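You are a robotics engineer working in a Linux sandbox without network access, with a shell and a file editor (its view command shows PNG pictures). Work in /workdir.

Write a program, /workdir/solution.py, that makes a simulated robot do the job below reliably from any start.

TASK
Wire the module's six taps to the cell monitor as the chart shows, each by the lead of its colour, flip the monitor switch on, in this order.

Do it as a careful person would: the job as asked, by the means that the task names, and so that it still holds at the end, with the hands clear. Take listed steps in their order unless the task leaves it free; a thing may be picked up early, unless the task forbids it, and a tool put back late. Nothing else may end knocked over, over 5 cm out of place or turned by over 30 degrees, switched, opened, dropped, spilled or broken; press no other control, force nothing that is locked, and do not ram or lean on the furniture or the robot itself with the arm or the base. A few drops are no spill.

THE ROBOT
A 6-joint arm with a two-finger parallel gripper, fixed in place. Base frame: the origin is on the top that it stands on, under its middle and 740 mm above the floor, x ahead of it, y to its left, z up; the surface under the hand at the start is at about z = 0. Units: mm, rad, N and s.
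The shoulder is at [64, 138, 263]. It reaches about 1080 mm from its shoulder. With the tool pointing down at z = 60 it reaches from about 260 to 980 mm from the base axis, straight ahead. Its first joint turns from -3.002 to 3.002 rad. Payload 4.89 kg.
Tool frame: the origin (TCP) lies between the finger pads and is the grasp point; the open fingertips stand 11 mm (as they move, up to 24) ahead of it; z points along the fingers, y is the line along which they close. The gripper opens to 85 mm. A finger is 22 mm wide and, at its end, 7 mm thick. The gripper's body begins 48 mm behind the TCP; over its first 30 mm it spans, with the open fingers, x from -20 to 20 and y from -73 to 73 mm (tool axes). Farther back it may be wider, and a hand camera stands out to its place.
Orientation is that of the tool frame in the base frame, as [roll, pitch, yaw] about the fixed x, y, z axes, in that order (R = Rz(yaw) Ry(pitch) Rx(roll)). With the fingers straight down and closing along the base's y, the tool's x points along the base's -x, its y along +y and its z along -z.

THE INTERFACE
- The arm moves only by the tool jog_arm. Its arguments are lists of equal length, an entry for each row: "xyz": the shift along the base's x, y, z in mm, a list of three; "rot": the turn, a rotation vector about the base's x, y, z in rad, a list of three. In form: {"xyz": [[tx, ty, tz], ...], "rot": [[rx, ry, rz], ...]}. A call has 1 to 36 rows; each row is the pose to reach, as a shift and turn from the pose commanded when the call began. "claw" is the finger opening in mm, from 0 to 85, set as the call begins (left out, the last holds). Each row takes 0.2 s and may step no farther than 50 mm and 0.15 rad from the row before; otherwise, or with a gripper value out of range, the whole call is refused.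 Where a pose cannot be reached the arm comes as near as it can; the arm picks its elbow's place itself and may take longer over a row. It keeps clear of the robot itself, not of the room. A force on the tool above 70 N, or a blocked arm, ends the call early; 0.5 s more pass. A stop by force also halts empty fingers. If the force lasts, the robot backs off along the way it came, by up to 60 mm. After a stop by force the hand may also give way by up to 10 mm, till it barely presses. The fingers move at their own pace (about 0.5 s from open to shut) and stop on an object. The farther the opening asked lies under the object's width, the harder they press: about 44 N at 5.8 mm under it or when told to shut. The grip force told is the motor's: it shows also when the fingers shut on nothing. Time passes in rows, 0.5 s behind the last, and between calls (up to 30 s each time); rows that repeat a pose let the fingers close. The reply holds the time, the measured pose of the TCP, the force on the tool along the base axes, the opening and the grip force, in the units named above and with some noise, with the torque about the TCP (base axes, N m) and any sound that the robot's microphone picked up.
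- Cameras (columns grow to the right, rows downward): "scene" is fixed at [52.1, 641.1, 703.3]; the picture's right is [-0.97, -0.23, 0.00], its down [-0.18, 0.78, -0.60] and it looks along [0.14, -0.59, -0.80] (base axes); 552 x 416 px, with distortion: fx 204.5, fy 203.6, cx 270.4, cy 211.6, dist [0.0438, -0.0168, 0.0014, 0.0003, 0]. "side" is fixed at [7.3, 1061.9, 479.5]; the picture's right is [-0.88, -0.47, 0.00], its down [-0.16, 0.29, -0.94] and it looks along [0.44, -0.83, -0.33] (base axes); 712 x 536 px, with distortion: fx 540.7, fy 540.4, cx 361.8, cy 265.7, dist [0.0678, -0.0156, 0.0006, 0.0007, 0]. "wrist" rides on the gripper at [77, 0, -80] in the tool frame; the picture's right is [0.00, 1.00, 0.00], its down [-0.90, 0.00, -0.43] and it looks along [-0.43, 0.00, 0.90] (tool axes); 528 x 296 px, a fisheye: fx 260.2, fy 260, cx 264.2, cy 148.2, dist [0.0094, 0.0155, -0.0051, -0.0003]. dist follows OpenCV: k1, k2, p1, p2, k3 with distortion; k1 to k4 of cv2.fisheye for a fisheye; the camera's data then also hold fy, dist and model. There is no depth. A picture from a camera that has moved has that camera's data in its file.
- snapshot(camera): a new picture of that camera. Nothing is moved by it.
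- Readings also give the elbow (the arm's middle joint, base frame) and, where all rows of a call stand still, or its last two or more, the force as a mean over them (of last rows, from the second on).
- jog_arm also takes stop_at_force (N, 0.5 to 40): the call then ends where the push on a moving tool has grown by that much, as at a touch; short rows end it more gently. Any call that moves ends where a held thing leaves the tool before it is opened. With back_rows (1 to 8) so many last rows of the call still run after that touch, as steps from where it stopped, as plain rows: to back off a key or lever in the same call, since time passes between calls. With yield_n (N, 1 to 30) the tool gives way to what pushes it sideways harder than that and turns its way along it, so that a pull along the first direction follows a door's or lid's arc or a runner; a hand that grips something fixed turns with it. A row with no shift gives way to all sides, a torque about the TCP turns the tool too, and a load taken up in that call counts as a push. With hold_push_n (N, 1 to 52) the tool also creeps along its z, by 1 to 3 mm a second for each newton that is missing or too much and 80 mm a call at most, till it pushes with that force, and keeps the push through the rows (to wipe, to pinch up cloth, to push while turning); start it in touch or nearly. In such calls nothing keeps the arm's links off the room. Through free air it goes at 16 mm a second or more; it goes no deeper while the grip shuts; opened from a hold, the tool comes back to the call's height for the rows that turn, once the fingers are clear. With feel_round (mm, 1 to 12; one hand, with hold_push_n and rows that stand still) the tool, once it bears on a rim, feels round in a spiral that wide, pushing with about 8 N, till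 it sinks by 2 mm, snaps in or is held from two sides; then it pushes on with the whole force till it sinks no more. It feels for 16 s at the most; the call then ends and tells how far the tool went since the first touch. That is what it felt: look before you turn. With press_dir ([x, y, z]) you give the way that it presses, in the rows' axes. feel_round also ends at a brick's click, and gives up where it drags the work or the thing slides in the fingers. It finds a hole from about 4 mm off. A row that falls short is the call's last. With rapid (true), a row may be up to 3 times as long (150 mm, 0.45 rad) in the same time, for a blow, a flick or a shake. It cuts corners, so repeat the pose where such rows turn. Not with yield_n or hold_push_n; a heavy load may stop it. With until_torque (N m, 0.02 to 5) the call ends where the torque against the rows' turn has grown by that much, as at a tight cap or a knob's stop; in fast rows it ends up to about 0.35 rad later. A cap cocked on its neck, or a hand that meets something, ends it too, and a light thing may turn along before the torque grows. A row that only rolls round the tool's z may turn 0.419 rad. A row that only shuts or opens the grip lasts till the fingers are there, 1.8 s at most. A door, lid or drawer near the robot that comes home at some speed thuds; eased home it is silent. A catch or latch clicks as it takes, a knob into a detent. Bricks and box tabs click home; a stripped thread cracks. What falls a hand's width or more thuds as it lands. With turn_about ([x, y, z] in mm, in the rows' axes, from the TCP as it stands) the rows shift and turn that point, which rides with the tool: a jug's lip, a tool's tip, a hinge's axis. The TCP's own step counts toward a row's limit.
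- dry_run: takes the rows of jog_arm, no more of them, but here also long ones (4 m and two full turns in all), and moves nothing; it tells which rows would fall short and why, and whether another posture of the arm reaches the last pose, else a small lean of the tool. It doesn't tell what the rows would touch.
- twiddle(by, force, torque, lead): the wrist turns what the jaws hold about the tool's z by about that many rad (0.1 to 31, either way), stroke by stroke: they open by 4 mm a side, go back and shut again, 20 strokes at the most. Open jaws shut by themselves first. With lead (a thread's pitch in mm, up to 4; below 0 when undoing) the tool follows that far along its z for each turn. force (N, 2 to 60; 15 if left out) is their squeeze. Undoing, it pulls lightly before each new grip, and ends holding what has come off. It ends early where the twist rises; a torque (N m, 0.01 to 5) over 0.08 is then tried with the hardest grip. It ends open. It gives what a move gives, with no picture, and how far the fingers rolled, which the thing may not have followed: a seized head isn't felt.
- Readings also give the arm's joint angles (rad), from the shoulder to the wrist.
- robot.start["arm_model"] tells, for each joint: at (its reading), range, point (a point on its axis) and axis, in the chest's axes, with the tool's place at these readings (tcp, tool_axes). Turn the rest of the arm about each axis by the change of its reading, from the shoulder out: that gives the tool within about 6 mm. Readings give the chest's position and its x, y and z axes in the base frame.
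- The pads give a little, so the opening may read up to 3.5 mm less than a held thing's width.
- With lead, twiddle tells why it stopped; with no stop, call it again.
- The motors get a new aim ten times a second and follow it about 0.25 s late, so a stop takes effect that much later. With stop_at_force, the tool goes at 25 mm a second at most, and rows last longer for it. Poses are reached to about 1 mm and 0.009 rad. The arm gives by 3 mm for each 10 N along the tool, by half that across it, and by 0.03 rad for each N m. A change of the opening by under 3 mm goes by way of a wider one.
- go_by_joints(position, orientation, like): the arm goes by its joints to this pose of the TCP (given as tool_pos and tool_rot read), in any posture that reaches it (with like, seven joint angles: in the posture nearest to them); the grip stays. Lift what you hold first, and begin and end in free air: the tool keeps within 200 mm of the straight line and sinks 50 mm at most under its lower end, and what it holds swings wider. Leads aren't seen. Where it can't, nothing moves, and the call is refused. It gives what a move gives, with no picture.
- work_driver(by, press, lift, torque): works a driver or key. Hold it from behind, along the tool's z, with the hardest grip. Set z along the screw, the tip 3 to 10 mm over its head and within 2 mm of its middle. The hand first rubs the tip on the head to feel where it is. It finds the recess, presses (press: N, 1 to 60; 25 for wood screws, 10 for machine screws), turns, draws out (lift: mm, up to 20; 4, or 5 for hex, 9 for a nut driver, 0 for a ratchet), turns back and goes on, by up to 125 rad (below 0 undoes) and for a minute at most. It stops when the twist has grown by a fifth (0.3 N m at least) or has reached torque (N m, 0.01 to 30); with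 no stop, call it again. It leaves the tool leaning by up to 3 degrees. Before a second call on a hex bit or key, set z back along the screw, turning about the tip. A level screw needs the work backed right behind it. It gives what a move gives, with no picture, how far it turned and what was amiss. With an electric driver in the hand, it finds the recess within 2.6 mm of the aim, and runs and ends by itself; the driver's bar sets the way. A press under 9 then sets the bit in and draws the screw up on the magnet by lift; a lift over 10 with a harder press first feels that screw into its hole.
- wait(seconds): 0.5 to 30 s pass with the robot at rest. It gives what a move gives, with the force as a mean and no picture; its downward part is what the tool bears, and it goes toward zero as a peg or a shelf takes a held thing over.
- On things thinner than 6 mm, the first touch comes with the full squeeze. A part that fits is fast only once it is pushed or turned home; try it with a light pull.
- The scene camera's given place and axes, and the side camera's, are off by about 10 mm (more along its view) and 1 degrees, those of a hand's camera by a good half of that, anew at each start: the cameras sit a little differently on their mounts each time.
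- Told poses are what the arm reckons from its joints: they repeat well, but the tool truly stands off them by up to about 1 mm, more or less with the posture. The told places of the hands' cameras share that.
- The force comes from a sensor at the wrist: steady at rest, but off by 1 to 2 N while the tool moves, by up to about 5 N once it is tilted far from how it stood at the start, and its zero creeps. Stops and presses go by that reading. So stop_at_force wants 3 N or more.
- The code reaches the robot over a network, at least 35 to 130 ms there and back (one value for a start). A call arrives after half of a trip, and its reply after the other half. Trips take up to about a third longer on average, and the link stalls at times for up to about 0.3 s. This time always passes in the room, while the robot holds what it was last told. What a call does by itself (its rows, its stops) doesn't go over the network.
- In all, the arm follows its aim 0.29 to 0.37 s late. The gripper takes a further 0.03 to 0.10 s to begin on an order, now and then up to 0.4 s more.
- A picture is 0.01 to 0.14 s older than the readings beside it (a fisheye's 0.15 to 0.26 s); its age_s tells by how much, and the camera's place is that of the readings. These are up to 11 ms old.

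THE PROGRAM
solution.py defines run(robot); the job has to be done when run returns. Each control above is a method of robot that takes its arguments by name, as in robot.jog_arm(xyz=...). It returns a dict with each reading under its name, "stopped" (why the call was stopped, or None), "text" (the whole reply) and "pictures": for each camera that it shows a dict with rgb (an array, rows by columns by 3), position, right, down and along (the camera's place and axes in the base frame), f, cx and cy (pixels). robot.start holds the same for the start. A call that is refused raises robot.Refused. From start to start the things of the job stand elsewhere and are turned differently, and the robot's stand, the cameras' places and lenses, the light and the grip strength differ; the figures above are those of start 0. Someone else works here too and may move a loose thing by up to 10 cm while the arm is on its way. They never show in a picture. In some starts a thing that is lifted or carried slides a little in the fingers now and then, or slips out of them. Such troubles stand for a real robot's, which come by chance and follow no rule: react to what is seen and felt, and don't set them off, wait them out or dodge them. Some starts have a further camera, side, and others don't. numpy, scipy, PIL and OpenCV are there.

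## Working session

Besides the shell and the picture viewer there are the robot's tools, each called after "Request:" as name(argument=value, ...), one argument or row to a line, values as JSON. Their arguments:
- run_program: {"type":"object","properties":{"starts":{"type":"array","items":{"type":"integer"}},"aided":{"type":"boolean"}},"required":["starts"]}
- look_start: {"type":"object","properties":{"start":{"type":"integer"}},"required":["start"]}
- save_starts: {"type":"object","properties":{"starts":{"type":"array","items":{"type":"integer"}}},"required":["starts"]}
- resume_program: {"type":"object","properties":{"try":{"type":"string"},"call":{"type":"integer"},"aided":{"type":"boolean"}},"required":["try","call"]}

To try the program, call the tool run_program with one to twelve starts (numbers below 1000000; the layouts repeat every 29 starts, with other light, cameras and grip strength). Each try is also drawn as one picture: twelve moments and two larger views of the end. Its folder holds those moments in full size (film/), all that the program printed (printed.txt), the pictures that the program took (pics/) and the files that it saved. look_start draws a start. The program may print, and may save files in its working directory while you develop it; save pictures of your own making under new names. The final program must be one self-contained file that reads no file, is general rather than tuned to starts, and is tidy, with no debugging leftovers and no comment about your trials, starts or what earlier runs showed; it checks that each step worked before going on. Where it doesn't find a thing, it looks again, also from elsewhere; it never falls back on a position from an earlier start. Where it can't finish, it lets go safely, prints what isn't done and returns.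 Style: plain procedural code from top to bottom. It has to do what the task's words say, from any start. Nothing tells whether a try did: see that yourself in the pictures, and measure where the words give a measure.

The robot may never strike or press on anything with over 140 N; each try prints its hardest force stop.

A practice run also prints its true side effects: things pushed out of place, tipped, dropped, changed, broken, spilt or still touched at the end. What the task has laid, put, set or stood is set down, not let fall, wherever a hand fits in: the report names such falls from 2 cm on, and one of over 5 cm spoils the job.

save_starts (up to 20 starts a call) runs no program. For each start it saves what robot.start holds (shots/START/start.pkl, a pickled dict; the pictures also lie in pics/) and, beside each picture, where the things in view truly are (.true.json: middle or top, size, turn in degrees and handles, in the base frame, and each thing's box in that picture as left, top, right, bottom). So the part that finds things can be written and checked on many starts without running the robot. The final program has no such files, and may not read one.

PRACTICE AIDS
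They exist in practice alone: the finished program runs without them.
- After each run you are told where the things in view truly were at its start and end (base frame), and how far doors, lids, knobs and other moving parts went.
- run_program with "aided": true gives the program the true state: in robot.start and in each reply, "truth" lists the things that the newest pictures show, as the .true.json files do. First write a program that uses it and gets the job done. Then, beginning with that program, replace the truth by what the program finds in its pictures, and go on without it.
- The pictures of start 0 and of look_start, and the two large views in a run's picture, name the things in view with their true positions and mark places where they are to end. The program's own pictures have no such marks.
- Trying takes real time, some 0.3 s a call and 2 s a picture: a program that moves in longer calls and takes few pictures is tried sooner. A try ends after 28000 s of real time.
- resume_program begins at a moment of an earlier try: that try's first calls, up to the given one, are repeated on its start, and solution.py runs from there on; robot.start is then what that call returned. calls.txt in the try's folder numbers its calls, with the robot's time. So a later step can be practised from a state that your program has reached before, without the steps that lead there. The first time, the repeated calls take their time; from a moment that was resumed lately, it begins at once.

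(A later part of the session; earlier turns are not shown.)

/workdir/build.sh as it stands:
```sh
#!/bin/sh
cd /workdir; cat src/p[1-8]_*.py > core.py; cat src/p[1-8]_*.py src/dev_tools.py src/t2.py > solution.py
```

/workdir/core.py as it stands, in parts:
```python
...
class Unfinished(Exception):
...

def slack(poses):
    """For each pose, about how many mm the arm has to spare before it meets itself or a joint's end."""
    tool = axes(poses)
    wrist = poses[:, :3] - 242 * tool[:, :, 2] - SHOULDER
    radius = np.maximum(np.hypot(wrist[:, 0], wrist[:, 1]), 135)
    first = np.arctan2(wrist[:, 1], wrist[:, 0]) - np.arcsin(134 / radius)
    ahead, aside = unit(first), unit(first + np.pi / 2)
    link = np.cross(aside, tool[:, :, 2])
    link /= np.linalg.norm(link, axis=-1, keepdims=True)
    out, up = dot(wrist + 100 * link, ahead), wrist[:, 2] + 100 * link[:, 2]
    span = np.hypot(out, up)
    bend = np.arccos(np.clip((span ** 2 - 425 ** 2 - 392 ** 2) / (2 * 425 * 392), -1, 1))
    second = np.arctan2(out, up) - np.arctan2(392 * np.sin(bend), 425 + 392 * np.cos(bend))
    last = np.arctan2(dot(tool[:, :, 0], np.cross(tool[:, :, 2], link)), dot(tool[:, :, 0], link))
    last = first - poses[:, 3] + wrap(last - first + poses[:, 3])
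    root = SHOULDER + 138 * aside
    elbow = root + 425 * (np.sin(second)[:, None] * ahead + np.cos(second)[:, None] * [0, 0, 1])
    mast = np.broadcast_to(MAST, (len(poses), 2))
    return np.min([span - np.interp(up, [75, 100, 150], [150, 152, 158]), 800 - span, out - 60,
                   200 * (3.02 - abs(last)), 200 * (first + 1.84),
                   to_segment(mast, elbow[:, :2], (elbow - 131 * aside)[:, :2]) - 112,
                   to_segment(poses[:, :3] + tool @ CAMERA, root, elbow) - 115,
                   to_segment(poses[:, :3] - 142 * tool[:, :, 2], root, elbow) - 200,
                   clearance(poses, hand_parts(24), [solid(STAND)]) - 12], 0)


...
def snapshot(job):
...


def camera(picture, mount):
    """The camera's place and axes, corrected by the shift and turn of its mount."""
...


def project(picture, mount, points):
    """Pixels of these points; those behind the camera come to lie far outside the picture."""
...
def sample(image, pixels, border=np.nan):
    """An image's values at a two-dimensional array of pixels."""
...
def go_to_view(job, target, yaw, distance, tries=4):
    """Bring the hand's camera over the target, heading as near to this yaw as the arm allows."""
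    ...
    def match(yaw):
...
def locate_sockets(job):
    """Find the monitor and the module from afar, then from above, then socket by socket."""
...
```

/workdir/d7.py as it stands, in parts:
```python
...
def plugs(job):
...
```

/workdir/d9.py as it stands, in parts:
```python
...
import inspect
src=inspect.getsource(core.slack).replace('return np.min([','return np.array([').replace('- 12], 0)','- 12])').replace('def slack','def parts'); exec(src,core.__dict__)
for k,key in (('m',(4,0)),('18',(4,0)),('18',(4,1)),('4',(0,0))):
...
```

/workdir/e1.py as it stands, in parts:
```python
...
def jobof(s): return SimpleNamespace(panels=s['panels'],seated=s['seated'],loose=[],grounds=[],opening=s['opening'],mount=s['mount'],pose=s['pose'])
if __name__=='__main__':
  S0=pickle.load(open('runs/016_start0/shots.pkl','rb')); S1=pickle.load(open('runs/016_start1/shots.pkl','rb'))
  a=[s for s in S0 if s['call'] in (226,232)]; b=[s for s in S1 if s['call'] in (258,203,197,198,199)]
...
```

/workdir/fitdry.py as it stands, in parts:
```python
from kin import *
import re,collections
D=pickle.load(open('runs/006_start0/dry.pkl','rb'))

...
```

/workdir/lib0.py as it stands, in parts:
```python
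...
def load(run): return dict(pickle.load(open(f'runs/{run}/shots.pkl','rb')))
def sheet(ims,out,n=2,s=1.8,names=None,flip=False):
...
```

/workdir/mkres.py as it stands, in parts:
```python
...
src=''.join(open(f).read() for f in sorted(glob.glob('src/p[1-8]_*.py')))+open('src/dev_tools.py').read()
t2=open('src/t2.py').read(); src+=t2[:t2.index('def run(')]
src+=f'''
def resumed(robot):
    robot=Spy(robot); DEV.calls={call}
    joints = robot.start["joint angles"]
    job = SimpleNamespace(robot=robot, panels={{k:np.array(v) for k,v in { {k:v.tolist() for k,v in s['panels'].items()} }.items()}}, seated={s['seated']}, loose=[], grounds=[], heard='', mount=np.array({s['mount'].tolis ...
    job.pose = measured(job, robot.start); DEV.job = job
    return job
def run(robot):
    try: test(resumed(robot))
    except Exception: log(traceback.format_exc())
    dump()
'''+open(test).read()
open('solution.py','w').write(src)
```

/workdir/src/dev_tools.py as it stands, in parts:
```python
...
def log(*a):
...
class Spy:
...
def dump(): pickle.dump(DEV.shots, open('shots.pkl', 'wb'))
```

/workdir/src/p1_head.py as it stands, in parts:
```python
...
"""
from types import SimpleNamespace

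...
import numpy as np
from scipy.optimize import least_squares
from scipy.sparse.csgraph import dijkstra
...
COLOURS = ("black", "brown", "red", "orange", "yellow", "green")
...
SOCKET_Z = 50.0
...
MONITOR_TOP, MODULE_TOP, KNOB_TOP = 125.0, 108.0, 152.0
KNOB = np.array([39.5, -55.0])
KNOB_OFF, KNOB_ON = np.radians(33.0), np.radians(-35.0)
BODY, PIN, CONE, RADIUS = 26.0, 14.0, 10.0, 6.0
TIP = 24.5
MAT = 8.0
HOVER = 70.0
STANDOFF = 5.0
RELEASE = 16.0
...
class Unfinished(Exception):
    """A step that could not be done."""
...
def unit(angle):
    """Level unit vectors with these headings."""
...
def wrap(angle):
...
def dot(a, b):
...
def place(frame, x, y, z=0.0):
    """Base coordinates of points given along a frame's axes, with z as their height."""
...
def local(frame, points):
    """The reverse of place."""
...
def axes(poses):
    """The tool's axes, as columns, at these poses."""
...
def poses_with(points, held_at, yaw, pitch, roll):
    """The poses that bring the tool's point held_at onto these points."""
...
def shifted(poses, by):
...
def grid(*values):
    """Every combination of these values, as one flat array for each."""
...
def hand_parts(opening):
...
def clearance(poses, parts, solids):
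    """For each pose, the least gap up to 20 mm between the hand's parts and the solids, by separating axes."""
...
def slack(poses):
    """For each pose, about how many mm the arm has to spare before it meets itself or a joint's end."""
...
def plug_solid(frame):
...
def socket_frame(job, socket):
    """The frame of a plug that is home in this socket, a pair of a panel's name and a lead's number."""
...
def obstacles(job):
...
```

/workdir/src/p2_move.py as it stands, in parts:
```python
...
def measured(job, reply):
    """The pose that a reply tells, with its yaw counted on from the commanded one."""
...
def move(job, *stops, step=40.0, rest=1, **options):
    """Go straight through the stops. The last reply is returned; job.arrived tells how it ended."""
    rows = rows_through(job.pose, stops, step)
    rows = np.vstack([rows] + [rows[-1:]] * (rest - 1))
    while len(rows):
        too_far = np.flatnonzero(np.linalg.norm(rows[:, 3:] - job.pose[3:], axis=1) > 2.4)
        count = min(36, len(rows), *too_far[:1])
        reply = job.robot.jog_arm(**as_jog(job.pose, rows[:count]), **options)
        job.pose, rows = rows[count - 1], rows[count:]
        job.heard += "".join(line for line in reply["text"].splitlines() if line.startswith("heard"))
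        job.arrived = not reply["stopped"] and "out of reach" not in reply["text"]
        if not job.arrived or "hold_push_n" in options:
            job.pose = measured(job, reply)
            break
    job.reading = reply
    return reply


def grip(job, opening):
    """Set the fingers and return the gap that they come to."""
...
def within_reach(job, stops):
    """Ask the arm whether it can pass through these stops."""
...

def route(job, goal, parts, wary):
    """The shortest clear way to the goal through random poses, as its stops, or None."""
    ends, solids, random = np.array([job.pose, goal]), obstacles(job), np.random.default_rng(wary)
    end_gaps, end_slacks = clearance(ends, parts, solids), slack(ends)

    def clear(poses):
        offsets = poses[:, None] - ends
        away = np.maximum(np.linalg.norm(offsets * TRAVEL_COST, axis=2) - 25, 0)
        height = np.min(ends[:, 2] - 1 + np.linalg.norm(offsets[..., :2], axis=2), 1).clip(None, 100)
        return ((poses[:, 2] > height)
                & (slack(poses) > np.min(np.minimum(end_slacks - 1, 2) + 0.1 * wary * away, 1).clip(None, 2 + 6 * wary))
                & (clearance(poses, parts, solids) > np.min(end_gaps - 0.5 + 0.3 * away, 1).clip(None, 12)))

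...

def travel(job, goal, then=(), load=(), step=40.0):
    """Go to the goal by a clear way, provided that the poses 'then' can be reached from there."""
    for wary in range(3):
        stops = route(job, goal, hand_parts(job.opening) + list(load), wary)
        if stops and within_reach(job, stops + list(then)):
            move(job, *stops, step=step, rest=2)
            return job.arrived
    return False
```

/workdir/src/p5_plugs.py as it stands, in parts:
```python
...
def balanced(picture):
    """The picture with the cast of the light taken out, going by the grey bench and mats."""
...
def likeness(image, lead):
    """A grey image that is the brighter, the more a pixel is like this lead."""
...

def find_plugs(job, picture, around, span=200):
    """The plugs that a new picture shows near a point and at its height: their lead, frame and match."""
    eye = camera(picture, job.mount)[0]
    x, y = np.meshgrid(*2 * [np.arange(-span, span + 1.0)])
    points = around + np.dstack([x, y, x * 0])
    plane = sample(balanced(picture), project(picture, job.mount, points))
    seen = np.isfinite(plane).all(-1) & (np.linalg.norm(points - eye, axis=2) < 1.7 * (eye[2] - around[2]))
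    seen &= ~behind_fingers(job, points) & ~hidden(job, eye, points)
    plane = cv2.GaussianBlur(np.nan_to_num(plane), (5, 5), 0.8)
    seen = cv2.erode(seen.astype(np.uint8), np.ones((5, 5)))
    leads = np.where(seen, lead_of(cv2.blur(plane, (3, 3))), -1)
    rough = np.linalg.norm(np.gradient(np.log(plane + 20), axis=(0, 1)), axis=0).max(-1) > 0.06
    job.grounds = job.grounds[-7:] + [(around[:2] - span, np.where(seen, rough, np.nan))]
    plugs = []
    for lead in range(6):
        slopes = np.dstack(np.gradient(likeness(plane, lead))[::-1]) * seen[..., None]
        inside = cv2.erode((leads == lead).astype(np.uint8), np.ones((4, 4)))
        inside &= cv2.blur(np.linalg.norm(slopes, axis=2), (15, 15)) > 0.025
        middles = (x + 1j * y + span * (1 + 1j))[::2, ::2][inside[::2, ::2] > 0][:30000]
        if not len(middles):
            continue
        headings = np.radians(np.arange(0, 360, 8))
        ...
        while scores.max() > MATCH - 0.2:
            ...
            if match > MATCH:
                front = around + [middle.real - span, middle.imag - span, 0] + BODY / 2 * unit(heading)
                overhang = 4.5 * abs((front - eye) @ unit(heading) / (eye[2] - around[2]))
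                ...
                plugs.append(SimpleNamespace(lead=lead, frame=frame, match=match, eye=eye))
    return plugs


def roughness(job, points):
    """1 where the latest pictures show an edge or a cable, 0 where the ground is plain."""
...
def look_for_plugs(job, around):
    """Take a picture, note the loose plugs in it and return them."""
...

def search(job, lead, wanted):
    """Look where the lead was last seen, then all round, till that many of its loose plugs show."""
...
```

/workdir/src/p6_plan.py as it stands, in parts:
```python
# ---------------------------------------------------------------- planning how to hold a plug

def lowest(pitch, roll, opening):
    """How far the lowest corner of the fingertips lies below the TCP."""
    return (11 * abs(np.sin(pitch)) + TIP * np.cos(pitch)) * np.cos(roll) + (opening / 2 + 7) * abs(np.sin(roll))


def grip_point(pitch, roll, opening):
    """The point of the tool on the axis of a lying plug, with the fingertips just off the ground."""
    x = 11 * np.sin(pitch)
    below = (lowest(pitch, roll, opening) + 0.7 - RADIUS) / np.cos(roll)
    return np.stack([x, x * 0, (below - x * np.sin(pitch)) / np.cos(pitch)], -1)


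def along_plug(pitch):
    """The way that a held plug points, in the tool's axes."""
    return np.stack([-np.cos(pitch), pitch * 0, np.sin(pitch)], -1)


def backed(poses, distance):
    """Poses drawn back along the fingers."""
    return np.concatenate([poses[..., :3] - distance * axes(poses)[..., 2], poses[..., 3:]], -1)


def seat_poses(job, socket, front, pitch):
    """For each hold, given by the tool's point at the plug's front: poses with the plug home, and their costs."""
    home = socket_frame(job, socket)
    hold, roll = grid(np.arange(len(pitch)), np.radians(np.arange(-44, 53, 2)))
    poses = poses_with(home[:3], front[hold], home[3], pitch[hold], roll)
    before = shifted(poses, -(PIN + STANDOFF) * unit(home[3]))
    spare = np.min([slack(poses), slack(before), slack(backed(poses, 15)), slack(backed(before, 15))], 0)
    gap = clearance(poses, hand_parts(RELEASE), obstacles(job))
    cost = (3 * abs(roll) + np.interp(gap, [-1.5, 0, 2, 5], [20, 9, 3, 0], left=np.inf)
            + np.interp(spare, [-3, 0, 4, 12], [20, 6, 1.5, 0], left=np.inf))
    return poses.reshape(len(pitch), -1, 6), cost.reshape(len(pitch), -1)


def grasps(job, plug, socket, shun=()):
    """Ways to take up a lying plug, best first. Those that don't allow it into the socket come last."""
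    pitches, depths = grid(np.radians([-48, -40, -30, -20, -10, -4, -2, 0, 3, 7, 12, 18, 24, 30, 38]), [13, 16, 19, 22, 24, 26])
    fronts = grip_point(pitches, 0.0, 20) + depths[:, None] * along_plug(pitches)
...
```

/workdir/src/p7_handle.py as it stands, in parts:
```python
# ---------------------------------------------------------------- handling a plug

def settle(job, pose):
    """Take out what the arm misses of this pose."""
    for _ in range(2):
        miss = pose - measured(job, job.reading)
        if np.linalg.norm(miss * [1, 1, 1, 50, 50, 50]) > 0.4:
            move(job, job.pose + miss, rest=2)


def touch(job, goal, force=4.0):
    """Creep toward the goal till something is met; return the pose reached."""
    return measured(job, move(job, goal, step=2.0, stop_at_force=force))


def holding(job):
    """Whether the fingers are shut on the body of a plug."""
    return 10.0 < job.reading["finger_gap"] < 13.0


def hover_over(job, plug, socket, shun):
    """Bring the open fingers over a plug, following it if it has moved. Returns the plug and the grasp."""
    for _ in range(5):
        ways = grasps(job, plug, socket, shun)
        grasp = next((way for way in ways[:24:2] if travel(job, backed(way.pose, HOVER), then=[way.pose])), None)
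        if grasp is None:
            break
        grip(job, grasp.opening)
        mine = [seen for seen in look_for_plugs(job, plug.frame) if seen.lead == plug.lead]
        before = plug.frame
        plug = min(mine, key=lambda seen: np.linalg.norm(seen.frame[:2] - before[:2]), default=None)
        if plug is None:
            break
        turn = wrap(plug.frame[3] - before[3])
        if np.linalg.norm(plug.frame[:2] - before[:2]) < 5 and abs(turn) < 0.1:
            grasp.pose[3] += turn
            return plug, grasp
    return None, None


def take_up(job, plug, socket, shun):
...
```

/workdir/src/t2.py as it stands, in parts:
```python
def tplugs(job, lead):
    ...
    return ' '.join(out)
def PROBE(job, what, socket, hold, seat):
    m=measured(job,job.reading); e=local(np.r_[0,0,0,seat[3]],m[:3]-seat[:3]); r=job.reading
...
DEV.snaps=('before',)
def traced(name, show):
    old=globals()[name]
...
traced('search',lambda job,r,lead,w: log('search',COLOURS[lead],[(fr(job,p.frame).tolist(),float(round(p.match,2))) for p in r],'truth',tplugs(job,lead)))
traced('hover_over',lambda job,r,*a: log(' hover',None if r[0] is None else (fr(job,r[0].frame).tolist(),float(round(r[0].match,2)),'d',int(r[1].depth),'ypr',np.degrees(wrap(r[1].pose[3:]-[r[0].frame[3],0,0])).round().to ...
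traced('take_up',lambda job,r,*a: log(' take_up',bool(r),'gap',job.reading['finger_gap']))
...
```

View /workdir/v2.png

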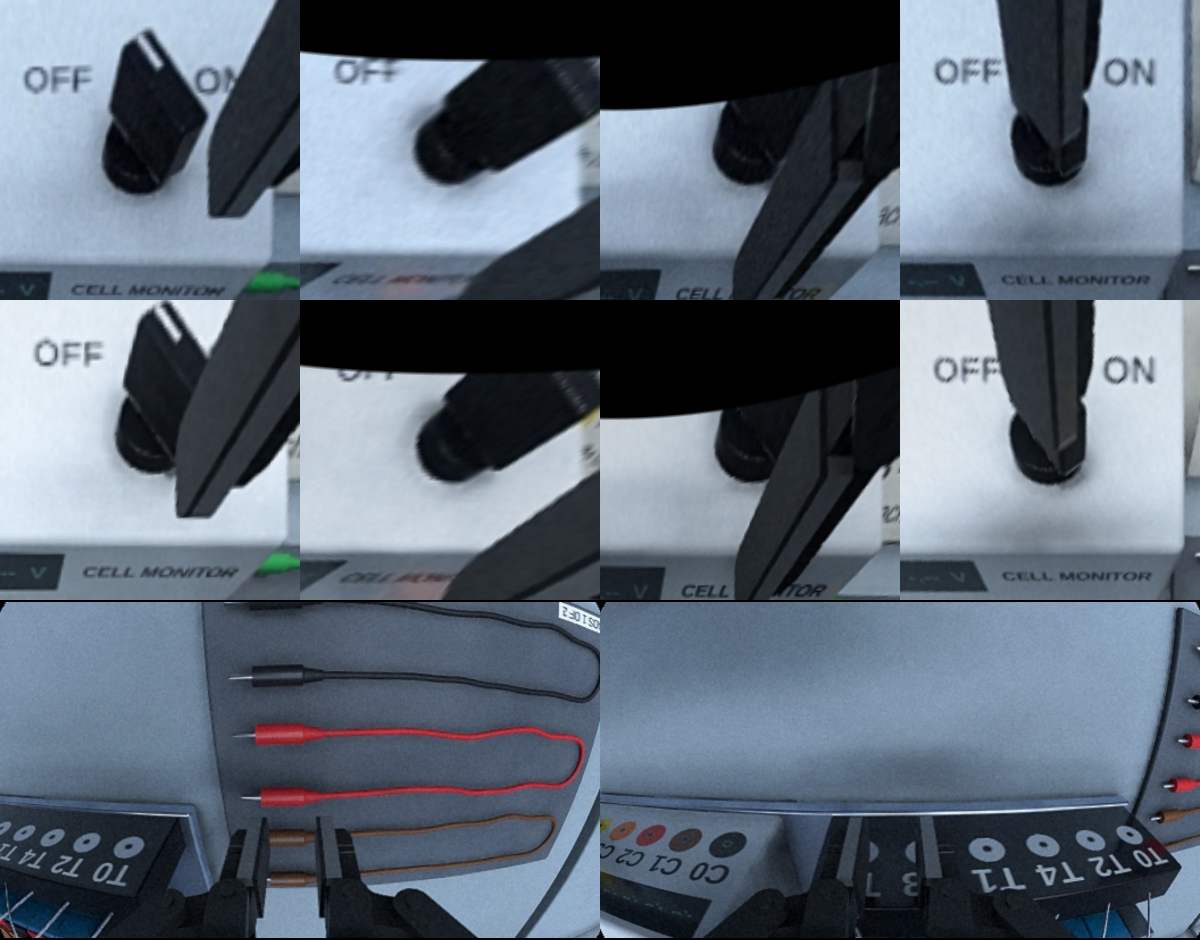

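```bash
cd /workdir; cp -r src src_016; python - <<'E'
import re
def sub(f,a,b,n=1):
    s=open(f).read(); assert s.count(a)>=1,(f,a); open(f,'w').write(s.replace(a,b,n))
def cut(f,a,b,new):
    s=open(f).read(); i=s.index(a); j=s.index(b,i) if b else len(s); open(f,'w').write(s[:i]+new+s[j:])
H='src/p1_head.py'
sub(H,"from scipy.optimize","from scipy.ndimage import distance_transform_edt\nfrom scipy.optimize")
sub(H,"TIP = 24.5\n","CABLE_RADIUS, CABLE_REACH, CABLE_STEP = 2.5, 410.0, 6.0\nTIP = 24.5\n")
M='src/p2_move.py'
sub(M,'''job.heard += "".join(line for line in reply["text"].splitlines() if line.startswith("heard"))''',
 '''job.heard.update(re.findall(r"\\w+", " ".join(re.findall(r"^heard.*", reply["text"], re.MULTILINE))))''')
sub(H,"from types import","import re\nfrom types import")
sub(M,'''def route(job, goal, parts, wary):''','''def route(job, goal, hold, wary):''')
sub(M,'''    end_gaps, end_slacks = clearance(ends, parts, solids), slack(ends)
''','''    parts = hand_parts(job.opening) + (hold.parts if hold else [])
    end_gaps, end_slacks = clearance(ends, parts, solids), slack(ends)
    anchor = hold.anchor if hold else goal[:3]
    tether = max(CABLE_REACH, *np.linalg.norm(ends[:, :3] - anchor, axis=1) + 20) if hold else np.inf
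''')
sub(M,"return ((poses[:, 2] > height)\n","return ((poses[:, 2] > height) & (np.linalg.norm(poses[:, :3] - anchor, axis=1) < tether)\n")
cut(M,"def travel(",None,'''def travel(job, goal, then=(), hold=None):
    """Go to the goal by a clear way, provided that the poses 'then' can be reached from there."""
    for wary in range(3):
        stops = route(job, goal, hold, wary)
        if stops and within_reach(job, stops + list(then)):
            move(job, *stops, step=25.0 if hold else 40.0, rest=2)
            return job.arrived
    return False


''')
P='src/p5_plugs.py'
sub(P,'''def find_plugs(''','''def follow_cable(ridges, middle, heading):
    """Places and headings at even steps from a plug's front back along its cable, as far as that shows."""
    places = list(middle + np.exp(1j * heading) * (BODY / 2 - np.arange(0, BODY + CONE + 1, CABLE_STEP)))
    headings, strengths = [heading] * len(places), []
    while len(places) * CABLE_STEP < CABLE_REACH:
        turns = headings[-1] + np.radians(np.arange(-18, 19, 3))
        ahead = places[-1] - np.exp(1j * turns)[:, None] * [4, 8, 12, 16]
        scores = sample(ridges, np.dstack([ahead.real, ahead.imag]), 0).mean(1)
        strengths.append(scores.max())
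        if scores.max() < 0.3 * np.median(strengths):
            break
        headings.append(turns[scores.argmax()])
        places.append(places[-1] - CABLE_STEP * np.exp(1j * headings[-1]))
    return np.c_[np.real(places), np.imag(places), np.zeros(len(places)), headings]


def find_plugs(''')
sub(P,"their lead, frame and match.","their lead, frame, cable and match.")
sub(P,'''        slopes = np.dstack(np.gradient(likeness(plane, lead))[::-1]) * seen[..., None]
''','''        like = likeness(plane, lead)
        slopes = np.dstack(np.gradient(like)[::-1]) * seen[..., None]
        ridges = cv2.morphologyEx(cv2.GaussianBlur(like, (0, 0), 1.2), cv2.MORPH_TOPHAT, np.ones((15, 15))) * seen
''')
cut(P,"                front = around +","    return plugs",'''                path = follow_cable(ridges, middle, heading) + np.r_[around - [span, span, 0], 0]
                overhang = 4.5 * abs((path[0, :3] - eye) @ unit(heading) / (eye[2] - around[2]))
                path[:, :3] -= overhang * unit(heading)
                plugs.append(SimpleNamespace(lead=lead, frame=path[0], path=path, match=match, eye=eye))
''')
open('src/p6_plan.py','w').write('''# ---------------------------------------------------------------- planning how to hold a plug

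def lowest(pitch, roll, opening, tip=TIP):
    """How far the lowest corner of the fingertips lies below the TCP."""
    return (11 * abs(np.sin(pitch)) + tip * np.cos(pitch)) * np.cos(roll) + (opening / 2 + 7) * abs(np.sin(roll))


def grip_point(pitch, roll, opening, radius):
    """The point of the tool on the axis of a lying plug or cable, with the fingertips just off the ground."""
    x = np.clip(22 * np.sin(pitch), -6, 6)
    below = (lowest(pitch, roll, opening) + 0.12 * radius - radius) / np.cos(roll)
    return np.stack([x, x * 0, (below - x * np.sin(pitch)) / np.cos(pitch)], -1)


def along_plug(pitch):
    """The way that a held plug points, in the tool's axes."""
    return np.stack([-np.cos(pitch), pitch * 0, np.sin(pitch)], -1)


def on_lead(plug, depth):
    """The frames of the lead at these distances behind a plug's front."""
    return np.stack([np.interp(depth / CABLE_STEP, np.arange(len(values)), values) for values in plug.path.T], -1)


def backed(poses, distance):
    """Poses drawn back along the fingers."""
    return np.concatenate([poses[..., :3] - distance * axes(poses)[..., 2], poses[..., 3:]], -1)


def seat_poses(job, socket, front, pitch):
    """For each hold, given by the tool's point at the plug's front: poses with the plug home, and their costs."""
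    home = socket_frame(job, socket)
    hold, roll = grid(np.arange(len(pitch)), np.radians(np.arange(-44, 53, 2)))
    poses = poses_with(home[:3], front[hold], home[3], pitch[hold], roll)
    before = shifted(poses, -(PIN + STANDOFF) * unit(home[3]))
    spare = np.min([slack(poses), slack(before), slack(backed(poses, 15)), slack(backed(before, 15))], 0)
    gap = clearance(poses, hand_parts(RELEASE), obstacles(job))
    cost = (3 * abs(roll) + np.interp(gap, [-1.5, 0, 2, 5], [20, 9, 3, 0], left=np.inf)
            + np.interp(spare, [-3, 0, 4, 12], [20, 6, 1.5, 0], left=np.inf))
    return poses.reshape(len(pitch), -1, 6), cost.reshape(len(pitch), -1)


def ranked_grasps(job, plug, shun, pitches, depths, costs, skews, half_turns, rise):
    """The clear ways to take up a lead, best first. Each hold has a pitch, a depth behind the front and a cost."""
    hold, skew, roll, half_turns = grid(np.flatnonzero(np.isfinite(costs)), np.radians(skews),
                                        np.radians([0, -4, 4, -8, 8, -12, 12]), half_turns)
    if not len(hold):
        return []
    pitch, depth, facing = pitches[hold], depths[hold], job.panels["monitor"][3]
    radius, opening = np.where(depth > BODY, CABLE_RADIUS, RADIUS), 20 + 28 * abs(skew)
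    spots, point = on_lead(plug, depth), grip_point(pitch, roll, opening, radius)
    turn = wrap(spots[:, 3] - facing) + skew + np.pi * half_turns
    poses = poses_with(spots[:, :3] - np.outer(RADIUS - radius, [0, 0, 1]), point, facing + turn, pitch, roll)
    spare = np.min([slack(shifted(poses, [0, 0, -MAT])), slack(backed(poses, rise / 2)), slack(backed(poses, rise))], 0)
    cost = costs[hold] + abs(turn) + 4 * abs(pitch) + 8 * abs(skew) + 20 * abs(roll) + np.interp(spare, [0, 4, 8], [6, 2, 0])
    for pose in shun:
        cost += 6 * ((np.linalg.norm(poses[:, :3] - pose[:3], axis=1) < 8) & (abs(poses[:, 3] - pose[3]) < 0.15))
    bite = 0.88 * radius - (opening / 2 + 7) * abs(np.sin(roll))
    order = np.flatnonzero((spare > 0) & (bite > 1.5) & ((abs(turn) < 3.6) | (rise < HOVER)))
    order = order[np.argsort(cost[order])][:4000]
    others = [plug_solid(other.frame) for other in job.loose if np.linalg.norm(other.frame[:2] - plug.frame[:2]) > 9]
    for width in np.unique(opening[order]):
        some = order[opening[order] == width]
        cost[some] += np.interp(clearance(poses[some], hand_parts(width), obstacles(job)), [0, 1, 5], [1e3, 4, 0])
        cost[some] += np.interp(clearance(poses[some], hand_parts(width)[:1], others), [-4, 0, 3], [12, 3, 0])
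        x, y = grid(np.arange(-10, 11, 2), np.outer([-1, 1], width / 2 + np.array([1, 3, 5, 7])))
        tips = poses[some, None, :3] + np.c_[x, y, x * 0 + TIP] @ axes(poses[some]).transpose(0, 2, 1)
        cost[some] += 15 * roughness(job, tips).mean(1)
    return [SimpleNamespace(pose=poses[k], point=point[k], depth=depth[k], radius=radius[k], opening=opening[k],
                            cost=cost[k], sense=-1 if half_turns[k] % 2 else 1, fits=rise == HOVER, rise=rise)
            for k in order[np.argsort(cost[order])][:24:2] if cost[k] < 500]


def fitting_grasps(job, plug, socket, shun):
    """Ways to take up a plug by which it can go straight into the socket."""
    pitches, depths = grid(np.radians([-30, -20, -10, -4, -2, 0, 3, 7, 12, 18]), [13, 16, 19, 22, 24, 26])
    fronts = grip_point(pitches, 0.0, 20, RADIUS) + depths[:, None] * along_plug(pitches)
    costs = seat_poses(job, socket, fronts, pitches)[1].min(1)
    costs += np.interp(depths, [13, 16, 22, 24, 26], [0.3, 0, 0.6, 1.2, 3])
    return ranked_grasps(job, plug, shun, pitches, depths, costs, [0, -12, 12, -25, 25], [-2, 0, 2], HOVER)


def fetching_grasps(job, plug, shun):
    """Ways to take up a plug, by its body or by its cable, so as to lay it in a better place."""
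    depths = np.r_[10, 16, 22, np.arange(52, CABLE_STEP * len(plug.path) - 15, 15)]
    pitches, depths = grid(np.radians([-45, -35, -25, -12, 0, 12, 25, 35, 45]), depths)
    costs = np.where(depths > BODY, 2 + depths / 25, 0)
    return ranked_grasps(job, plug, shun, pitches, depths, costs, [0, -20, 20, -40, 40], range(-2, 3), 30.0)


def resting_places(job, hold):
    """Poses that lay the held plug on plain ground where it is easy to take up, best first, with its frames."""
    steps, turns = np.arange(-180.0, 181.0, 15.0), np.radians(np.arange(-90, 91, 15))
    x, y, turn = grid(steps, steps, turns)
    fronts, heading, solids = place(hold.origin, x, y, MAT + RADIUS), hold.origin[3] + turn, obstacles(job)
    easy = np.zeros(len(x), bool)
    for pitch in np.radians([0, 15]):
        later = poses_with(fronts, grip_point(pitch, 0.0, 20, RADIUS) + 22 * along_plug(pitch),
                           job.panels["monitor"][3] + wrap(heading - job.panels["monitor"][3]), pitch, 0.0)
        easy |= (np.minimum(slack(later), slack(backed(later, HOVER))) > 2) & (clearance(later, hand_parts(20), solids) > 5)
    easy = easy.reshape(len(steps), len(steps), len(turns))
    margin = distance_transform_edt(easy, (15, 15, 8)) - distance_transform_edt(~easy, (15, 15, 8))
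    cost = np.hypot(x, y) / 40 + 1.5 * abs(turn) + np.interp(margin.ravel(), [-300, -8, 8, 45], [150, 20, 10, 0])
    yaw = hold.yaw + wrap(heading + (hold.sense < 0) * np.pi - hold.yaw)
    poses = poses_with(fronts, hold.front, yaw, hold.pitch, 0.0)
    order = np.flatnonzero((np.minimum(slack(poses), slack(backed(poses, 30))) > 2)
                           & (np.linalg.norm(fronts - hold.anchor, axis=1) < CABLE_REACH)
                           & (clearance(poses, hand_parts(24) + hold.parts, solids) > 5))
    if not len(order):
        return []
    along, aside = grid(np.arange(-45.0, 16.0, 3.0), np.arange(-18.0, 19.0, 3.0))
    ground = (fronts[order, None] + along[:, None] * unit(heading[order])[:, None]
              + aside[:, None] * unit(heading[order] + np.pi / 2)[:, None])
    order = order[np.argsort(cost[order] + 40 * roughness(job, ground).mean(1))]
    return [(poses[k], np.r_[fronts[k], heading[k]]) for k in order[:30:3]]


''')
open('src/p7_handle.py','w').write('''# ---------------------------------------------------------------- handling a plug

def settle(job, pose):
    """Take out what the arm misses of this pose."""
    for _ in range(2):
        miss = pose - measured(job, job.reading)
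        if np.linalg.norm(miss * [1, 1, 1, 50, 50, 50]) > 0.4:
            move(job, job.pose + miss, rest=2)


def touch(job, goal, force=4.0):
    """Creep toward the goal till something is met; return the pose reached."""
    return measured(job, move(job, goal, step=2.0, stop_at_force=force))


def holding(job, fits=False):
    """Whether the fingers are shut on a part of a lead; with 'fits', on the body of a plug."""
    return (10.0 if fits else 1.5) < job.reading["finger_gap"] < (13.0 if fits else 15.0)


def hover_over(job, plug, socket, shun):
    """Bring the open fingers over a plug, following it if it has moved. Returns the plug and the grasp."""
    def first_reached(ways):
        return next((way for way in ways if travel(job, backed(way.pose, way.rise), then=[way.pose])), None)

    for _ in range(5):
        grasp = first_reached(fitting_grasps(job, plug, socket, shun)) or first_reached(fetching_grasps(job, plug, shun))
        if grasp is None:
            break
        shun.append(grasp.pose)
        grip(job, grasp.opening)
        if not grasp.fits:
            return plug, grasp
        mine = [seen for seen in look_for_plugs(job, plug.frame) if seen.lead == plug.lead]
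        before = plug.frame
        plug = min(mine, key=lambda seen: np.linalg.norm(seen.frame[:2] - before[:2]), default=None)
        if plug is None:
            break
        turn = wrap(plug.frame[3] - before[3])
        if np.linalg.norm(plug.frame[:2] - before[:2]) < 5 and abs(turn) < 0.1:
            grasp.pose[3] += turn
            return plug, grasp
        shun.pop()
    return None, None


def hold_of(job, plug, grasp):
    """Where the plug lies in the tool's axes, the boxes round it, and where the lead's other end is."""
    way = grasp.sense * along_plug(grasp.pose[4])
    points = grasp.point + np.linspace(min(grasp.depth - BODY - CONE, 0), grasp.depth + PIN, 4)[:, None] * way
    parts = [np.c_[np.minimum(a, b) - [0, 4, 4], np.maximum(a, b) + [0, 4, 4]].ravel() for a, b in zip(points, points[1:])]
    others = [socket_frame(job, socket) for socket in job.seated if socket[1] == plug.lead]
    others += [other.frame for other in job.loose if other.lead == plug.lead] + [plug.frame]
    return SimpleNamespace(front=grasp.point + grasp.depth * way, pitch=grasp.pose[4], yaw=grasp.pose[3], parts=parts,
                           sense=grasp.sense, fits=grasp.fits, lead=plug.lead, origin=plug.frame,
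                           anchor=others[0][:3] - (BODY + CONE) * unit(others[0][3]))


def take_up(job, plug, socket, shun):
    """Grip a lying lead and lift it. Returns how it is held, or None."""
    plug, grasp = hover_over(job, plug, socket, shun)
    if grasp is None:
        return None
    sight = on_lead(plug, grasp.depth)[:3] - plug.eye

    def pose_on(ground):
        spot = plug.eye + sight * (ground + grasp.radius - plug.eye[2]) / sight[2]
        return poses_with(spot, grasp.point, *grasp.pose[3:])

    high, low = pose_on(MAT), pose_on(0.0)
    move(job, high + (high - low) * 2, step=20.0)
    reached = touch(job, high + (low - high) * 1.75)
    tip = TIP - 57 + np.sqrt(57 ** 2 - (grasp.opening / 2 - 5) ** 2)
    ground = reached[2] - lowest(reached[4], reached[5], grasp.opening, tip)
    if -2.5 < ground < MAT + 2.5:
        move(job, pose_on(ground), step=3.0, rest=2)
        settle(job, pose_on(ground))
        grip(job, 0)
        move(job, shifted(job.pose, [0, 0, 8]), backed(shifted(job.pose, [0, 0, 8]), 20), step=12.0)
        if holding(job):
            job.loose = [other for other in job.loose if other is not plug]
            return hold_of(job, plug, grasp)
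        touch(job, pose_on(ground))
        grip(job, grasp.opening)
    move(job, backed(job.pose, 30))
    return None


def let_go(job):
    """Lower the hand till it or its load touches, open it and draw it back."""
    touch(job, np.r_[job.pose[:2], lowest(job.pose[4], job.pose[5], 12) - 3, job.pose[3:]])
    move(job, shifted(job.pose, [0, 0, 1]))
    grip(job, 22)
    move(job, backed(job.pose, 30), step=15.0)


def set_down(job, hold):
    """Lay the held plug where it is easy to take up again."""
    for pose, frame in resting_places(job, hold):
        if travel(job, backed(pose, 30), then=[pose], hold=hold):
            move(job, shifted(pose, [0, 0, 12]), step=15.0)
            job.loose.insert(0, SimpleNamespace(lead=hold.lead, frame=frame))
            break
    let_go(job)


def work_in(job, seat):
    """Push on a plug whose pin is in the hole, lowering and raising the hand in case the plug is held askew."""
    ahead = unit(seat[3])
    up = np.cross(ahead, axes(seat)[:, 1])
    first = -1 if (job.pose - seat)[:3] @ up > -1 else 1
    for way, count in ((0, 1), (first, 5), (-first, 7)):
        for _ in range(count):
            if "snap" in job.heard:
                return
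            reply = move(job, shifted(job.pose, 2 * way * up), rest=4, hold_push_n=19.0, press_dir=ahead.tolist())
            PROBE(job, 'worked', seat)
            if -way * np.dot(reply["contact_force"], up) > 16:
                break


def plug_in(job, hold, socket):
    """Carry the held plug to its socket and push it home. Tells whether it is in."""
    seats, costs = (values[0] for values in seat_poses(job, socket, hold.front[None], np.array([hold.pitch])))
    ahead = unit(seats[0, 3])
    for seat in seats[np.argsort(costs)[:min(6, np.isfinite(costs).sum())]]:
        before = shifted(seat, -(PIN + STANDOFF) * ahead)
        if not holding(job, True) or travel(job, before, then=[seat], hold=hold):
            break
    else:
        return False
    if not holding(job, True):
        return False
    settle(job, before)
    PROBE(job, 'before', seat, socket, hold)
    job.heard.discard("snap")
    touch(job, shifted(job.pose, (PIN + STANDOFF + 10) * ahead), 15.0)
    PROBE(job, 'pushed', seat)
    tip = hold.front + PIN * along_plug(hold.pitch)
    for width in (4, 7):
        if "snap" not in job.heard and (measured(job, job.reading) - seat)[:3] @ ahead < -6:
            reply = move(job, job.pose, rest=3, hold_push_n=8.0, feel_round=width, press_dir=ahead.tolist())
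            PROBE(job, 'felt', seat)
            move(job, poses_with(job.pose[:3] + axes(job.pose) @ tip, tip, *seat[3:]), step=2.0)
            if "sank" in (reply["stopped"] or ""):
                break
    work_in(job, seat)
    if "snap" in job.heard:
        grip(job, RELEASE)
        move(job, backed(job.pose, 15), step=8.0)
        job.seated.append(socket)
        return True
    move(job, shifted(job.pose, ((before - job.pose)[:3] @ ahead) * ahead), before, step=5.0)
    return False


def wire(job, lead):
    """Put the loose plugs of a lead into their sockets, the plug that lies farther out first."""
    shun = []
    for _ in range(14):
        free = [(name, lead) for name in job.panels if (name, lead) not in job.seated]
        if not free:
            return
        plug = max(search(job, lead, len(free)), key=lambda plug: local(job.panels["monitor"], plug.frame[:3])[0])
        socket = min(free, key=lambda socket: np.linalg.norm(socket_frame(job, socket)[:2] - plug.frame[:2]))
        hold = take_up(job, plug, socket, shun)
        if hold and hold.fits and plug_in(job, hold, socket):
            continue
        if hold and holding(job):
            set_down(job, hold)
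        elif job.opening < 20:
            grip(job, 20)


''')
open('src/p8_finish.py','w').write('''# ---------------------------------------------------------------- checking the plugs and switching on

def plug_contrast(job, picture, socket):
    """How much more a seated plug's place has of its lead's colour than the ground to either side."""
    x, y = np.meshgrid(np.arange(-BODY - 3.0, -8.0), [-14.0, -12.0, -2.0, 0.0, 2.0, 12.0, 14.0])
    frame = socket_frame(job, socket)
    values = sample(balanced(picture), project(picture, job.mount, place(frame, x, y, frame[2])), 128)
    like = likeness(values, socket[1])
    return np.median(like[2:5]) - max(np.median(like[:2]), np.median(like[5:]))


def check_plugs(job):
    """Look at both panels, and strike off the plugs that no view shows in their sockets."""
    for name, panel in job.panels.items():
        unseen, views = [socket for socket in job.seated if socket[0] == name], 0
        for turn in (0.0, 0.6, -0.6):
            if unseen and go_to_view(job, place(panel, -45.0, 0.0, SOCKET_Z + 10), panel[3] + turn, 210):
                picture, views = snapshot(job), views + 1
                PROBE(job, 'contrast', None, [float(round(plug_contrast(job, picture, socket), 2)) for socket in unseen])
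                unseen = [socket for socket in unseen if plug_contrast(job, picture, socket) < 0.1]
        if views:
            job.seated = [socket for socket in job.seated if socket not in unseen]


def knob_angle(job):
    """Look at the switch from above and return the heading of its white mark in the monitor's frame."""
    monitor = job.panels["monitor"]
    if not go_to_view(job, place(monitor, *KNOB, KNOB_TOP + 1), monitor[3], 170):
        raise Unfinished("the switch could not be looked at")
    picture, angles = snapshot(job), np.radians(np.arange(-60.0, 61.0, 2.0))
    along, aside = grid(np.arange(8.0, 15.0), np.arange(-4.0, 4.5, 1.0))
    spots = complex(*KNOB) + np.exp(1j * angles)[:, None] * (along + 1j * aside)
    values = sample(picture["rgb"], project(picture, job.mount, place(monitor, spots.real, spots.imag, KNOB_TOP)), 0)
    across = values.mean(-1).reshape(len(angles), -1, 9).mean(1)
    return angles[np.argmax(across[:, 3:6].mean(1) - np.maximum(across[:, :2].mean(1), across[:, 7:].mean(1)))]


def switch_on(job):
    """Turn the switch's bar till it clicks in, and see that its mark points to ON."""
    monitor = job.panels["monitor"]
    for _ in range(4):
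        angle = knob_angle(job)
        PROBE(job, 'knob', None, np.degrees(angle))
        if angle < KNOB_ON + 0.2:
            return
        start = np.r_[place(monitor, *KNOB, KNOB_TOP - 12 + TIP), monitor[3] + angle, 0, 0]
        end = np.r_[start[:3], monitor[3] + KNOB_ON - 0.05, 0, 0]
        grip(job, 28)
        if not travel(job, backed(start, 30), then=[start, end]):
            continue
        if touch(job, start)[2] < start[2] + 4:
            grip(job, 8)
            for pose in np.linspace(start, end, 10)[1:]:
                reply = move(job, pose, until_torque=0.6)
                PROBE(job, 'turn', pose)
                if reply["stopped"]:
                    break
            grip(job, 28)
        move(job, backed(job.pose, 30), step=15.0)
    raise Unfinished("the switch is not on")


''')
s=open('src/t2.py').read()
s=s[:s.index('def PROBE')]+'''def PROBE(job, what, seat, *more):
    if seat is None: return log('  ',what,*more)
    m=measured(job,job.reading); L=lambda v:local(np.r_[0,0,0,seat[3]],np.array(v)).round(1); r=job.reading
    text=''
    if what=='before':
        socket,hold=more; DEV.tag=(what,socket,hold); snapshot(job); DEV.tag=None; text=tplugs(job,socket[1])
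    log('  ',what,L(m[:3]-seat[:3]),'F',L(r['contact_force']).round(),'gap',r['finger_gap'],text,*((np.degrees(m[3]-job.panels['monitor'][3]).round(),r['ft_torque'],job.heard) if what=='turn' else ()))
'''+s[s.index('def traced'):s.index('def run(')]+'''def run(robot):
    robot = Spy(robot)
    joints = robot.start["joint angles"]
    job = SimpleNamespace(robot=robot, panels={}, seated=[], loose=[], grounds=[], heard=set(), mount=np.zeros(6), opening=85, pose=np.r_[0, 0, 0, joints[0] - joints[6], 0, 0])
    job.pose = measured(job, robot.start); DEV.job = job
    try:
        locate_sockets(job)
        mon = job.panels['monitor']; log('monitor',mon*[1,1,1,57.3],local(mon,job.panels['module'][:3]))
        grip(job, 20)
        for _ in range(3):
            for lead in range(6):
                wire(job, lead)
                if not all((name, lead) in job.seated for name in job.panels): raise Unfinished(COLOURS[lead])
            check_plugs(job)
            if len(job.seated) == 12: break
        switch_on(job)
        log('DONE', job.heard)
    except Exception: log(traceback.format_exc())
    dump()
'''
s=s.replace("'cost',float(round(r[1].cost,1))","'cost',float(round(r[1].cost,1)),'' if r[1].fits else 'FETCH'")
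open('src/t2.py','w').write(s)
E
sed -i "s/heard='',/heard=set(),/" mkres.py; ./build.sh
cat > e5.py <<'E'
from e1 import *
import time
from PIL import Image
ims=[]
for run,call in (('016_start0',226),('016_start1',258),('016_start1',182),('016_start0',50),('016_start1',135)):
    s=[s for s in pickle.load(open(f'runs/{run}/shots.pkl','rb')) if s['call']<=call][-1]; job=jobof(s); mon=job.panels['monitor']
    eye=camera(s['pic'],s['mount'])[0]; sight=axes(s['pose'])@[-.17,0,.985]; c=eye+sight*(14-eye[2])/sight[2]
    t=time.time(); P=find_plugs(job,s['pic'],c); job.loose=P; t1=time.time()-t
    im=cv2.resize(s['pic']['rgb'],None,fx=1.4,fy=1.4)
    for p in P:
        for u in project(s['pic'],s['mount'],p.path[:,:3]): cv2.circle(im,tuple((u*1.4).astype(int).tolist()),1,(0,255,255),-1)
    ims.append(im)
    if call>150:
        lead=4 if call>200 else 3; p=[p for p in P if p.lead==lead][0]; t=time.time()
        F=fitting_grasps(job,p,('module',lead),[]); G=fetching_grasps(job,p,[]); print(run,call,len(F),len(G),round(t1,1),round(time.time()-t,1))
        for g in F[:2]+G[:6:2]: print('  ',g.fits,g.cost.round(1),g.depth,np.degrees(g.pose[3:]-[on_lead(p,g.depth)[3],0,0]))
        job.loose=[q for q in P if q is not p]; h=hold_of(job,p,G[0]); t=time.time(); R=resting_places(job,h)
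        print('   rest',[(local(mon,f[:3])[:2].round().tolist(),round(np.degrees(wrap(f[3]-mon[3])))) for _,f in R[:4]],round(time.time()-t,1))
sheet(ims[:4],'v.png',n=2,s=1)
E
python e5.py
```

```text
016_start0 226 0 12 0.8 1.3
   False 7.9 142.0 [-180.    0.    0.]
   False 8.9 112.0 [-180.  -12.    0.]
   False 9.3 157.0 [-180.   12.    0.]
   rest [([-31.0, -293.0], 16), ([-16.0, -297.0], 16), ([-31.0, -293.0], 31), ([-42.0, -213.0], 46)] 0.8
016_start1 258 0 0 0.8 0.7Traceback (most recent call last):
  File "/workdir/e5.py", line 17, in <module>
    job.loose=[q for q in P if q is not p]; h=hold_of(job,p,G[0]); t=time.time(); R=resting_places(job,h)
                                                            ~^^^
IndexError: list index out of range
```

View /workdir/v.png

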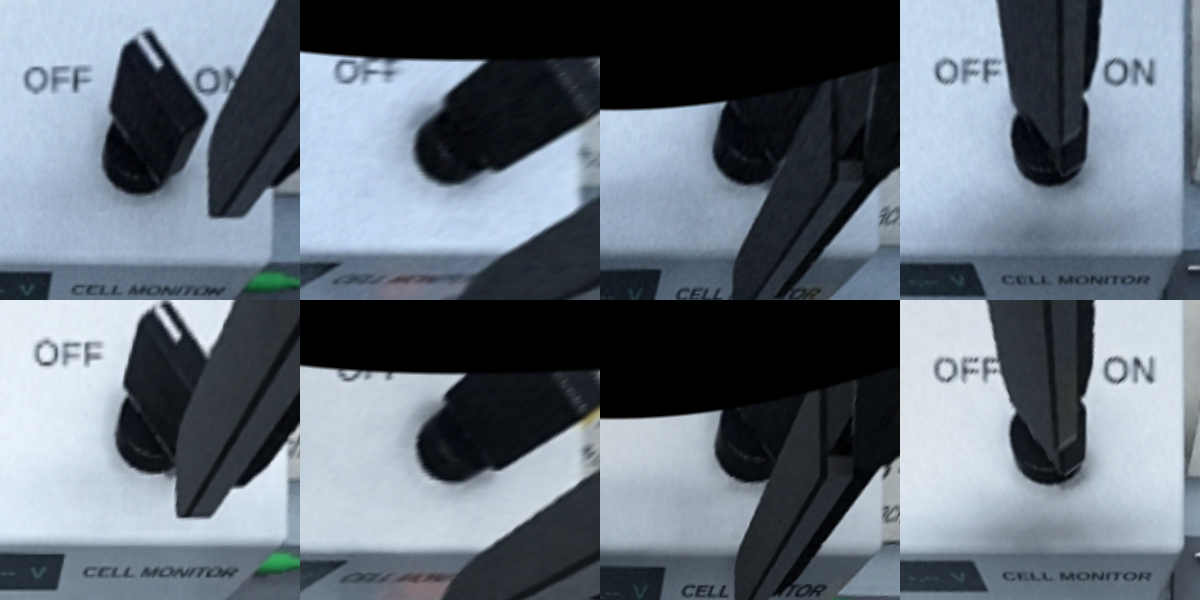

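```bash
cd /workdir; cat > e6.py <<'E'
from e1 import *
import inspect
src=inspect.getsource(slack).replace('def slack','def terms').replace('return np.min([','return np.array([').replace('- 12], 0)','- 12])')
exec(src)
if __name__=='__main__':
  s=[s for s in pickle.load(open(f'runs/016_start1/shots.pkl','rb')) if s['call']<=258][-1]; job=jobof(s); mon=job.panels['monitor']
  p=[p for p in find_plugs(job,s['pic'],place(mon,-121.,-162.,14.)) if p.lead==4][0]
  print(len(p.path))
  for d in range(10,6*len(p.path),18):
    f=on_lead(p,np.array(float(d)))
    yaw,pitch,roll=grid(np.radians(np.arange(-400,200,10)),np.radians(np.arange(-60,61,10)),np.radians([0,-8,8]))
    po=poses_with(f[:3]-[0,0,3],grip_point(pitch,roll,20,2.5),yaw,pitch,roll); T=terms(po); sl=T.min(0)
    sk=np.degrees(wrap(2*(yaw-f[3]))/2); ok=sl>0
    k=np.argmax(np.where(abs(sk)<42,sl,-999))
    print(d,local(mon,f[:3])[:2].round(),round(np.degrees(f[3])),'n',ok.sum(),'minskew',abs(sk[ok]).min().round() if ok.any() else None,'best',np.degrees(po[k,3:]),T[:,k].round())
E
python e6.py
```

```text
16
10 [-121. -167.] 34 n 78 minskew 56.0 best [-110.  -10.   -8.] [ 14. 636. 102. 603. -22.  27.  94.  60. -11.]
28 [-125. -185.] 34 n 91 minskew 56.0 best [-180.   10.   -8.] [  6. 644.  95. 362. -18.  10. 156.  64. -23.]
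46 [-129. -202.] 34 n 99 minskew 54.0 best [-180.   20.   -8.] [ 20. 630. 110. 342.   5.   4. 185.  84. -18.]
64 [-131. -220.] 42 n 119 minskew 52.0 best [-180.   20.   -8.] [ 29. 621. 119. 350.  -3.  -3. 192.  94.  -7.]
82 [-130. -238.] 56 n 139 minskew 44.0 best [-90. -60.  -8.] [301. 349. 390. 596.  -9.   3. 226. 228.   8.]
```

```bash
cd /workdir; cat > ed.py <<'E'
def sub(f,a,b,n=1):
    f='/workdir/src/'+f; s=open(f).read(); assert s.count(a)>=1,(f,a); open(f,'w').write(s.replace(a,b,n))
def cut(f,a,b,new):
    f='/workdir/src/'+f; s=open(f).read(); i=s.index(a); j=s.index(b,i) if b else len(s); open(f,'w').write(s[:i]+new+s[j:])
H,M,S,F,P,L,N,Z,T='p1_head.py p2_move.py p3_see.py p4_fixture.py p5_plugs.py p6_plan.py p7_handle.py p8_finish.py t2.py'.split()
E
python - <<'E'
from ed import *
sub(P,'''def search(''','''def seen_again(job, plug, around):
    """Take a picture and return the plug of the same lead that lies nearest to this one, or None."""
    mine = [seen for seen in look_for_plugs(job, around) if seen.lead == plug.lead]
    return min(mine, key=lambda seen: np.linalg.norm(seen.frame[:2] - plug.frame[:2]), default=None)


def search(''')
cut(N,"def hover_over","def hold_of",'''def first_reached(job, grasps):
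    """Bring the open fingers over the first of these grasps that the arm can reach, and return it."""
    for grasp in grasps:
        if travel(job, backed(grasp.pose, grasp.rise), then=[grasp.pose]):
            grip(job, grasp.opening)
            return grasp
    return None


def hover_over(job, plug, socket, shun):
    """Bring the open fingers over a plug, following it if it has moved. Returns the plug and the grasp."""
    for _ in range(5):
        grasp = first_reached(job, fitting_grasps(job, plug, socket, shun))
        if grasp is None:
            cable = on_lead(plug, 90.0)
            if go_to_view(job, cable[:3], cable[3] - np.pi / 2, 310):
                plug = seen_again(job, plug, cable) or plug
            return plug, first_reached(job, fetching_grasps(job, plug, shun))
        before, plug = plug.frame, seen_again(job, plug, plug.frame)
        if plug is None:
            shun.append(grasp.pose)
            break
        turn = wrap(plug.frame[3] - before[3])
        if np.linalg.norm(plug.frame[:2] - before[:2]) < 5 and abs(turn) < 0.1:
            grasp.pose[3] += turn
            return plug, grasp
    return None, None


''')
sub(N,"    sight = on_lead(plug, grasp.depth)","    shun.append(grasp.pose)\n    sight = on_lead(plug, grasp.depth)")
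sub(T,"None if r[0] is None else","None if r[1] is None else")
E
cat > x2.py <<'E'
def test(job):
    job.loose=[SimpleNamespace(lead=4,frame=np.r_[place(job.panels['monitor'],-119.,-157.,14.),job.panels['monitor'][3]+1.3])]
    wire(job,4); wire(job,5); check_plugs(job); switch_on(job); log('DONE',job.heard,job.seated)
E
python mkres.py 016_start1 258 x2.py; python -c "import ast;ast.parse(open('solution.py').read())"
```

```text
(no output)
```

Request:
resume_program(
  try="016_start1",
  call=258,
  aided=true,
)

```text
start 1: the program ran to its end; ended at 693 s after 142 calls; force stops 0; side effects: sl green lead is still touched; picture: runs/019_start1/film.png
truly, at the start (base frame, mm): black lead middle [608.0, 274.0, 10.0]; black plug middle [497.0, 192.0, 14.0], turned 135.0 degrees; black plug middle [525.0, 164.0, 14.0], turned 135.0 degrees; brown lead middle [710.0, 172.0, 10.0]; brown plug middle [598.0, 90.0, 14.0], turned 135.0 degrees; brown plug middle [626.0, 61.0, 14.0], turned 135.0 degrees; red lead middle [659.0, 223.0, 10.0]; red plug middle [548.0, 141.0, 14.0], turned 135.0 degrees; red plug middle [576.0, 112.0, 14.0], turned 135.0 degrees; orange lead middle [36.0, -405.0, 10.0]; orange plug middle [119.0, -294.0, 14.0], turned -45.0 degrees; orange plug middle [147.0, -322.0, 14.0], turned -45.0 degrees; yellow lead middle [-15.0, -354.0, 10.0]; yellow plug middle [68.0, -243.0, 14.0], turned -45.0 degrees; yellow plug middle [96.0, -272.0, 14.0], turned -45.0 degrees; green lead middle [87.0, -456.0, 10.0]
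truly, at the end (base frame, mm): black lead middle [326.0, 41.0, 22.0]; black plug middle [322.0, -133.0, 50.0], turned -134.0 degrees; black plug middle [495.0, 47.0, 50.0], turned -133.0 degrees; brown lead middle [282.0, -17.0, 29.0]; brown plug middle [299.0, -157.0, 50.0], turned 45.0 degrees; brown plug middle [425.0, -26.0, 50.0], turned -133.0 degrees; red lead middle [314.0, -23.0, 35.0]; red plug middle [275.0, -182.0, 50.0], turned -135.0 degrees; red plug middle [471.0, 23.0, 50.0], turned -132.0 degrees; orange lead middle [258.0, -68.0, 32.0]; orange plug middle [401.0, -51.0, 50.0], turned -135.0 degrees; orange plug middle [251.0, -206.0, 50.0], turned -135.0 degrees; yellow lead middle [294.0, -85.0, 51.0]; yellow plug middle [448.0, -2.0, 50.0], turned -134.0 degrees; yellow plug middle [228.0, -231.0, 50.0], turned -134.0 degrees; green lead middle [226.0, -145.0, 77.0]
```

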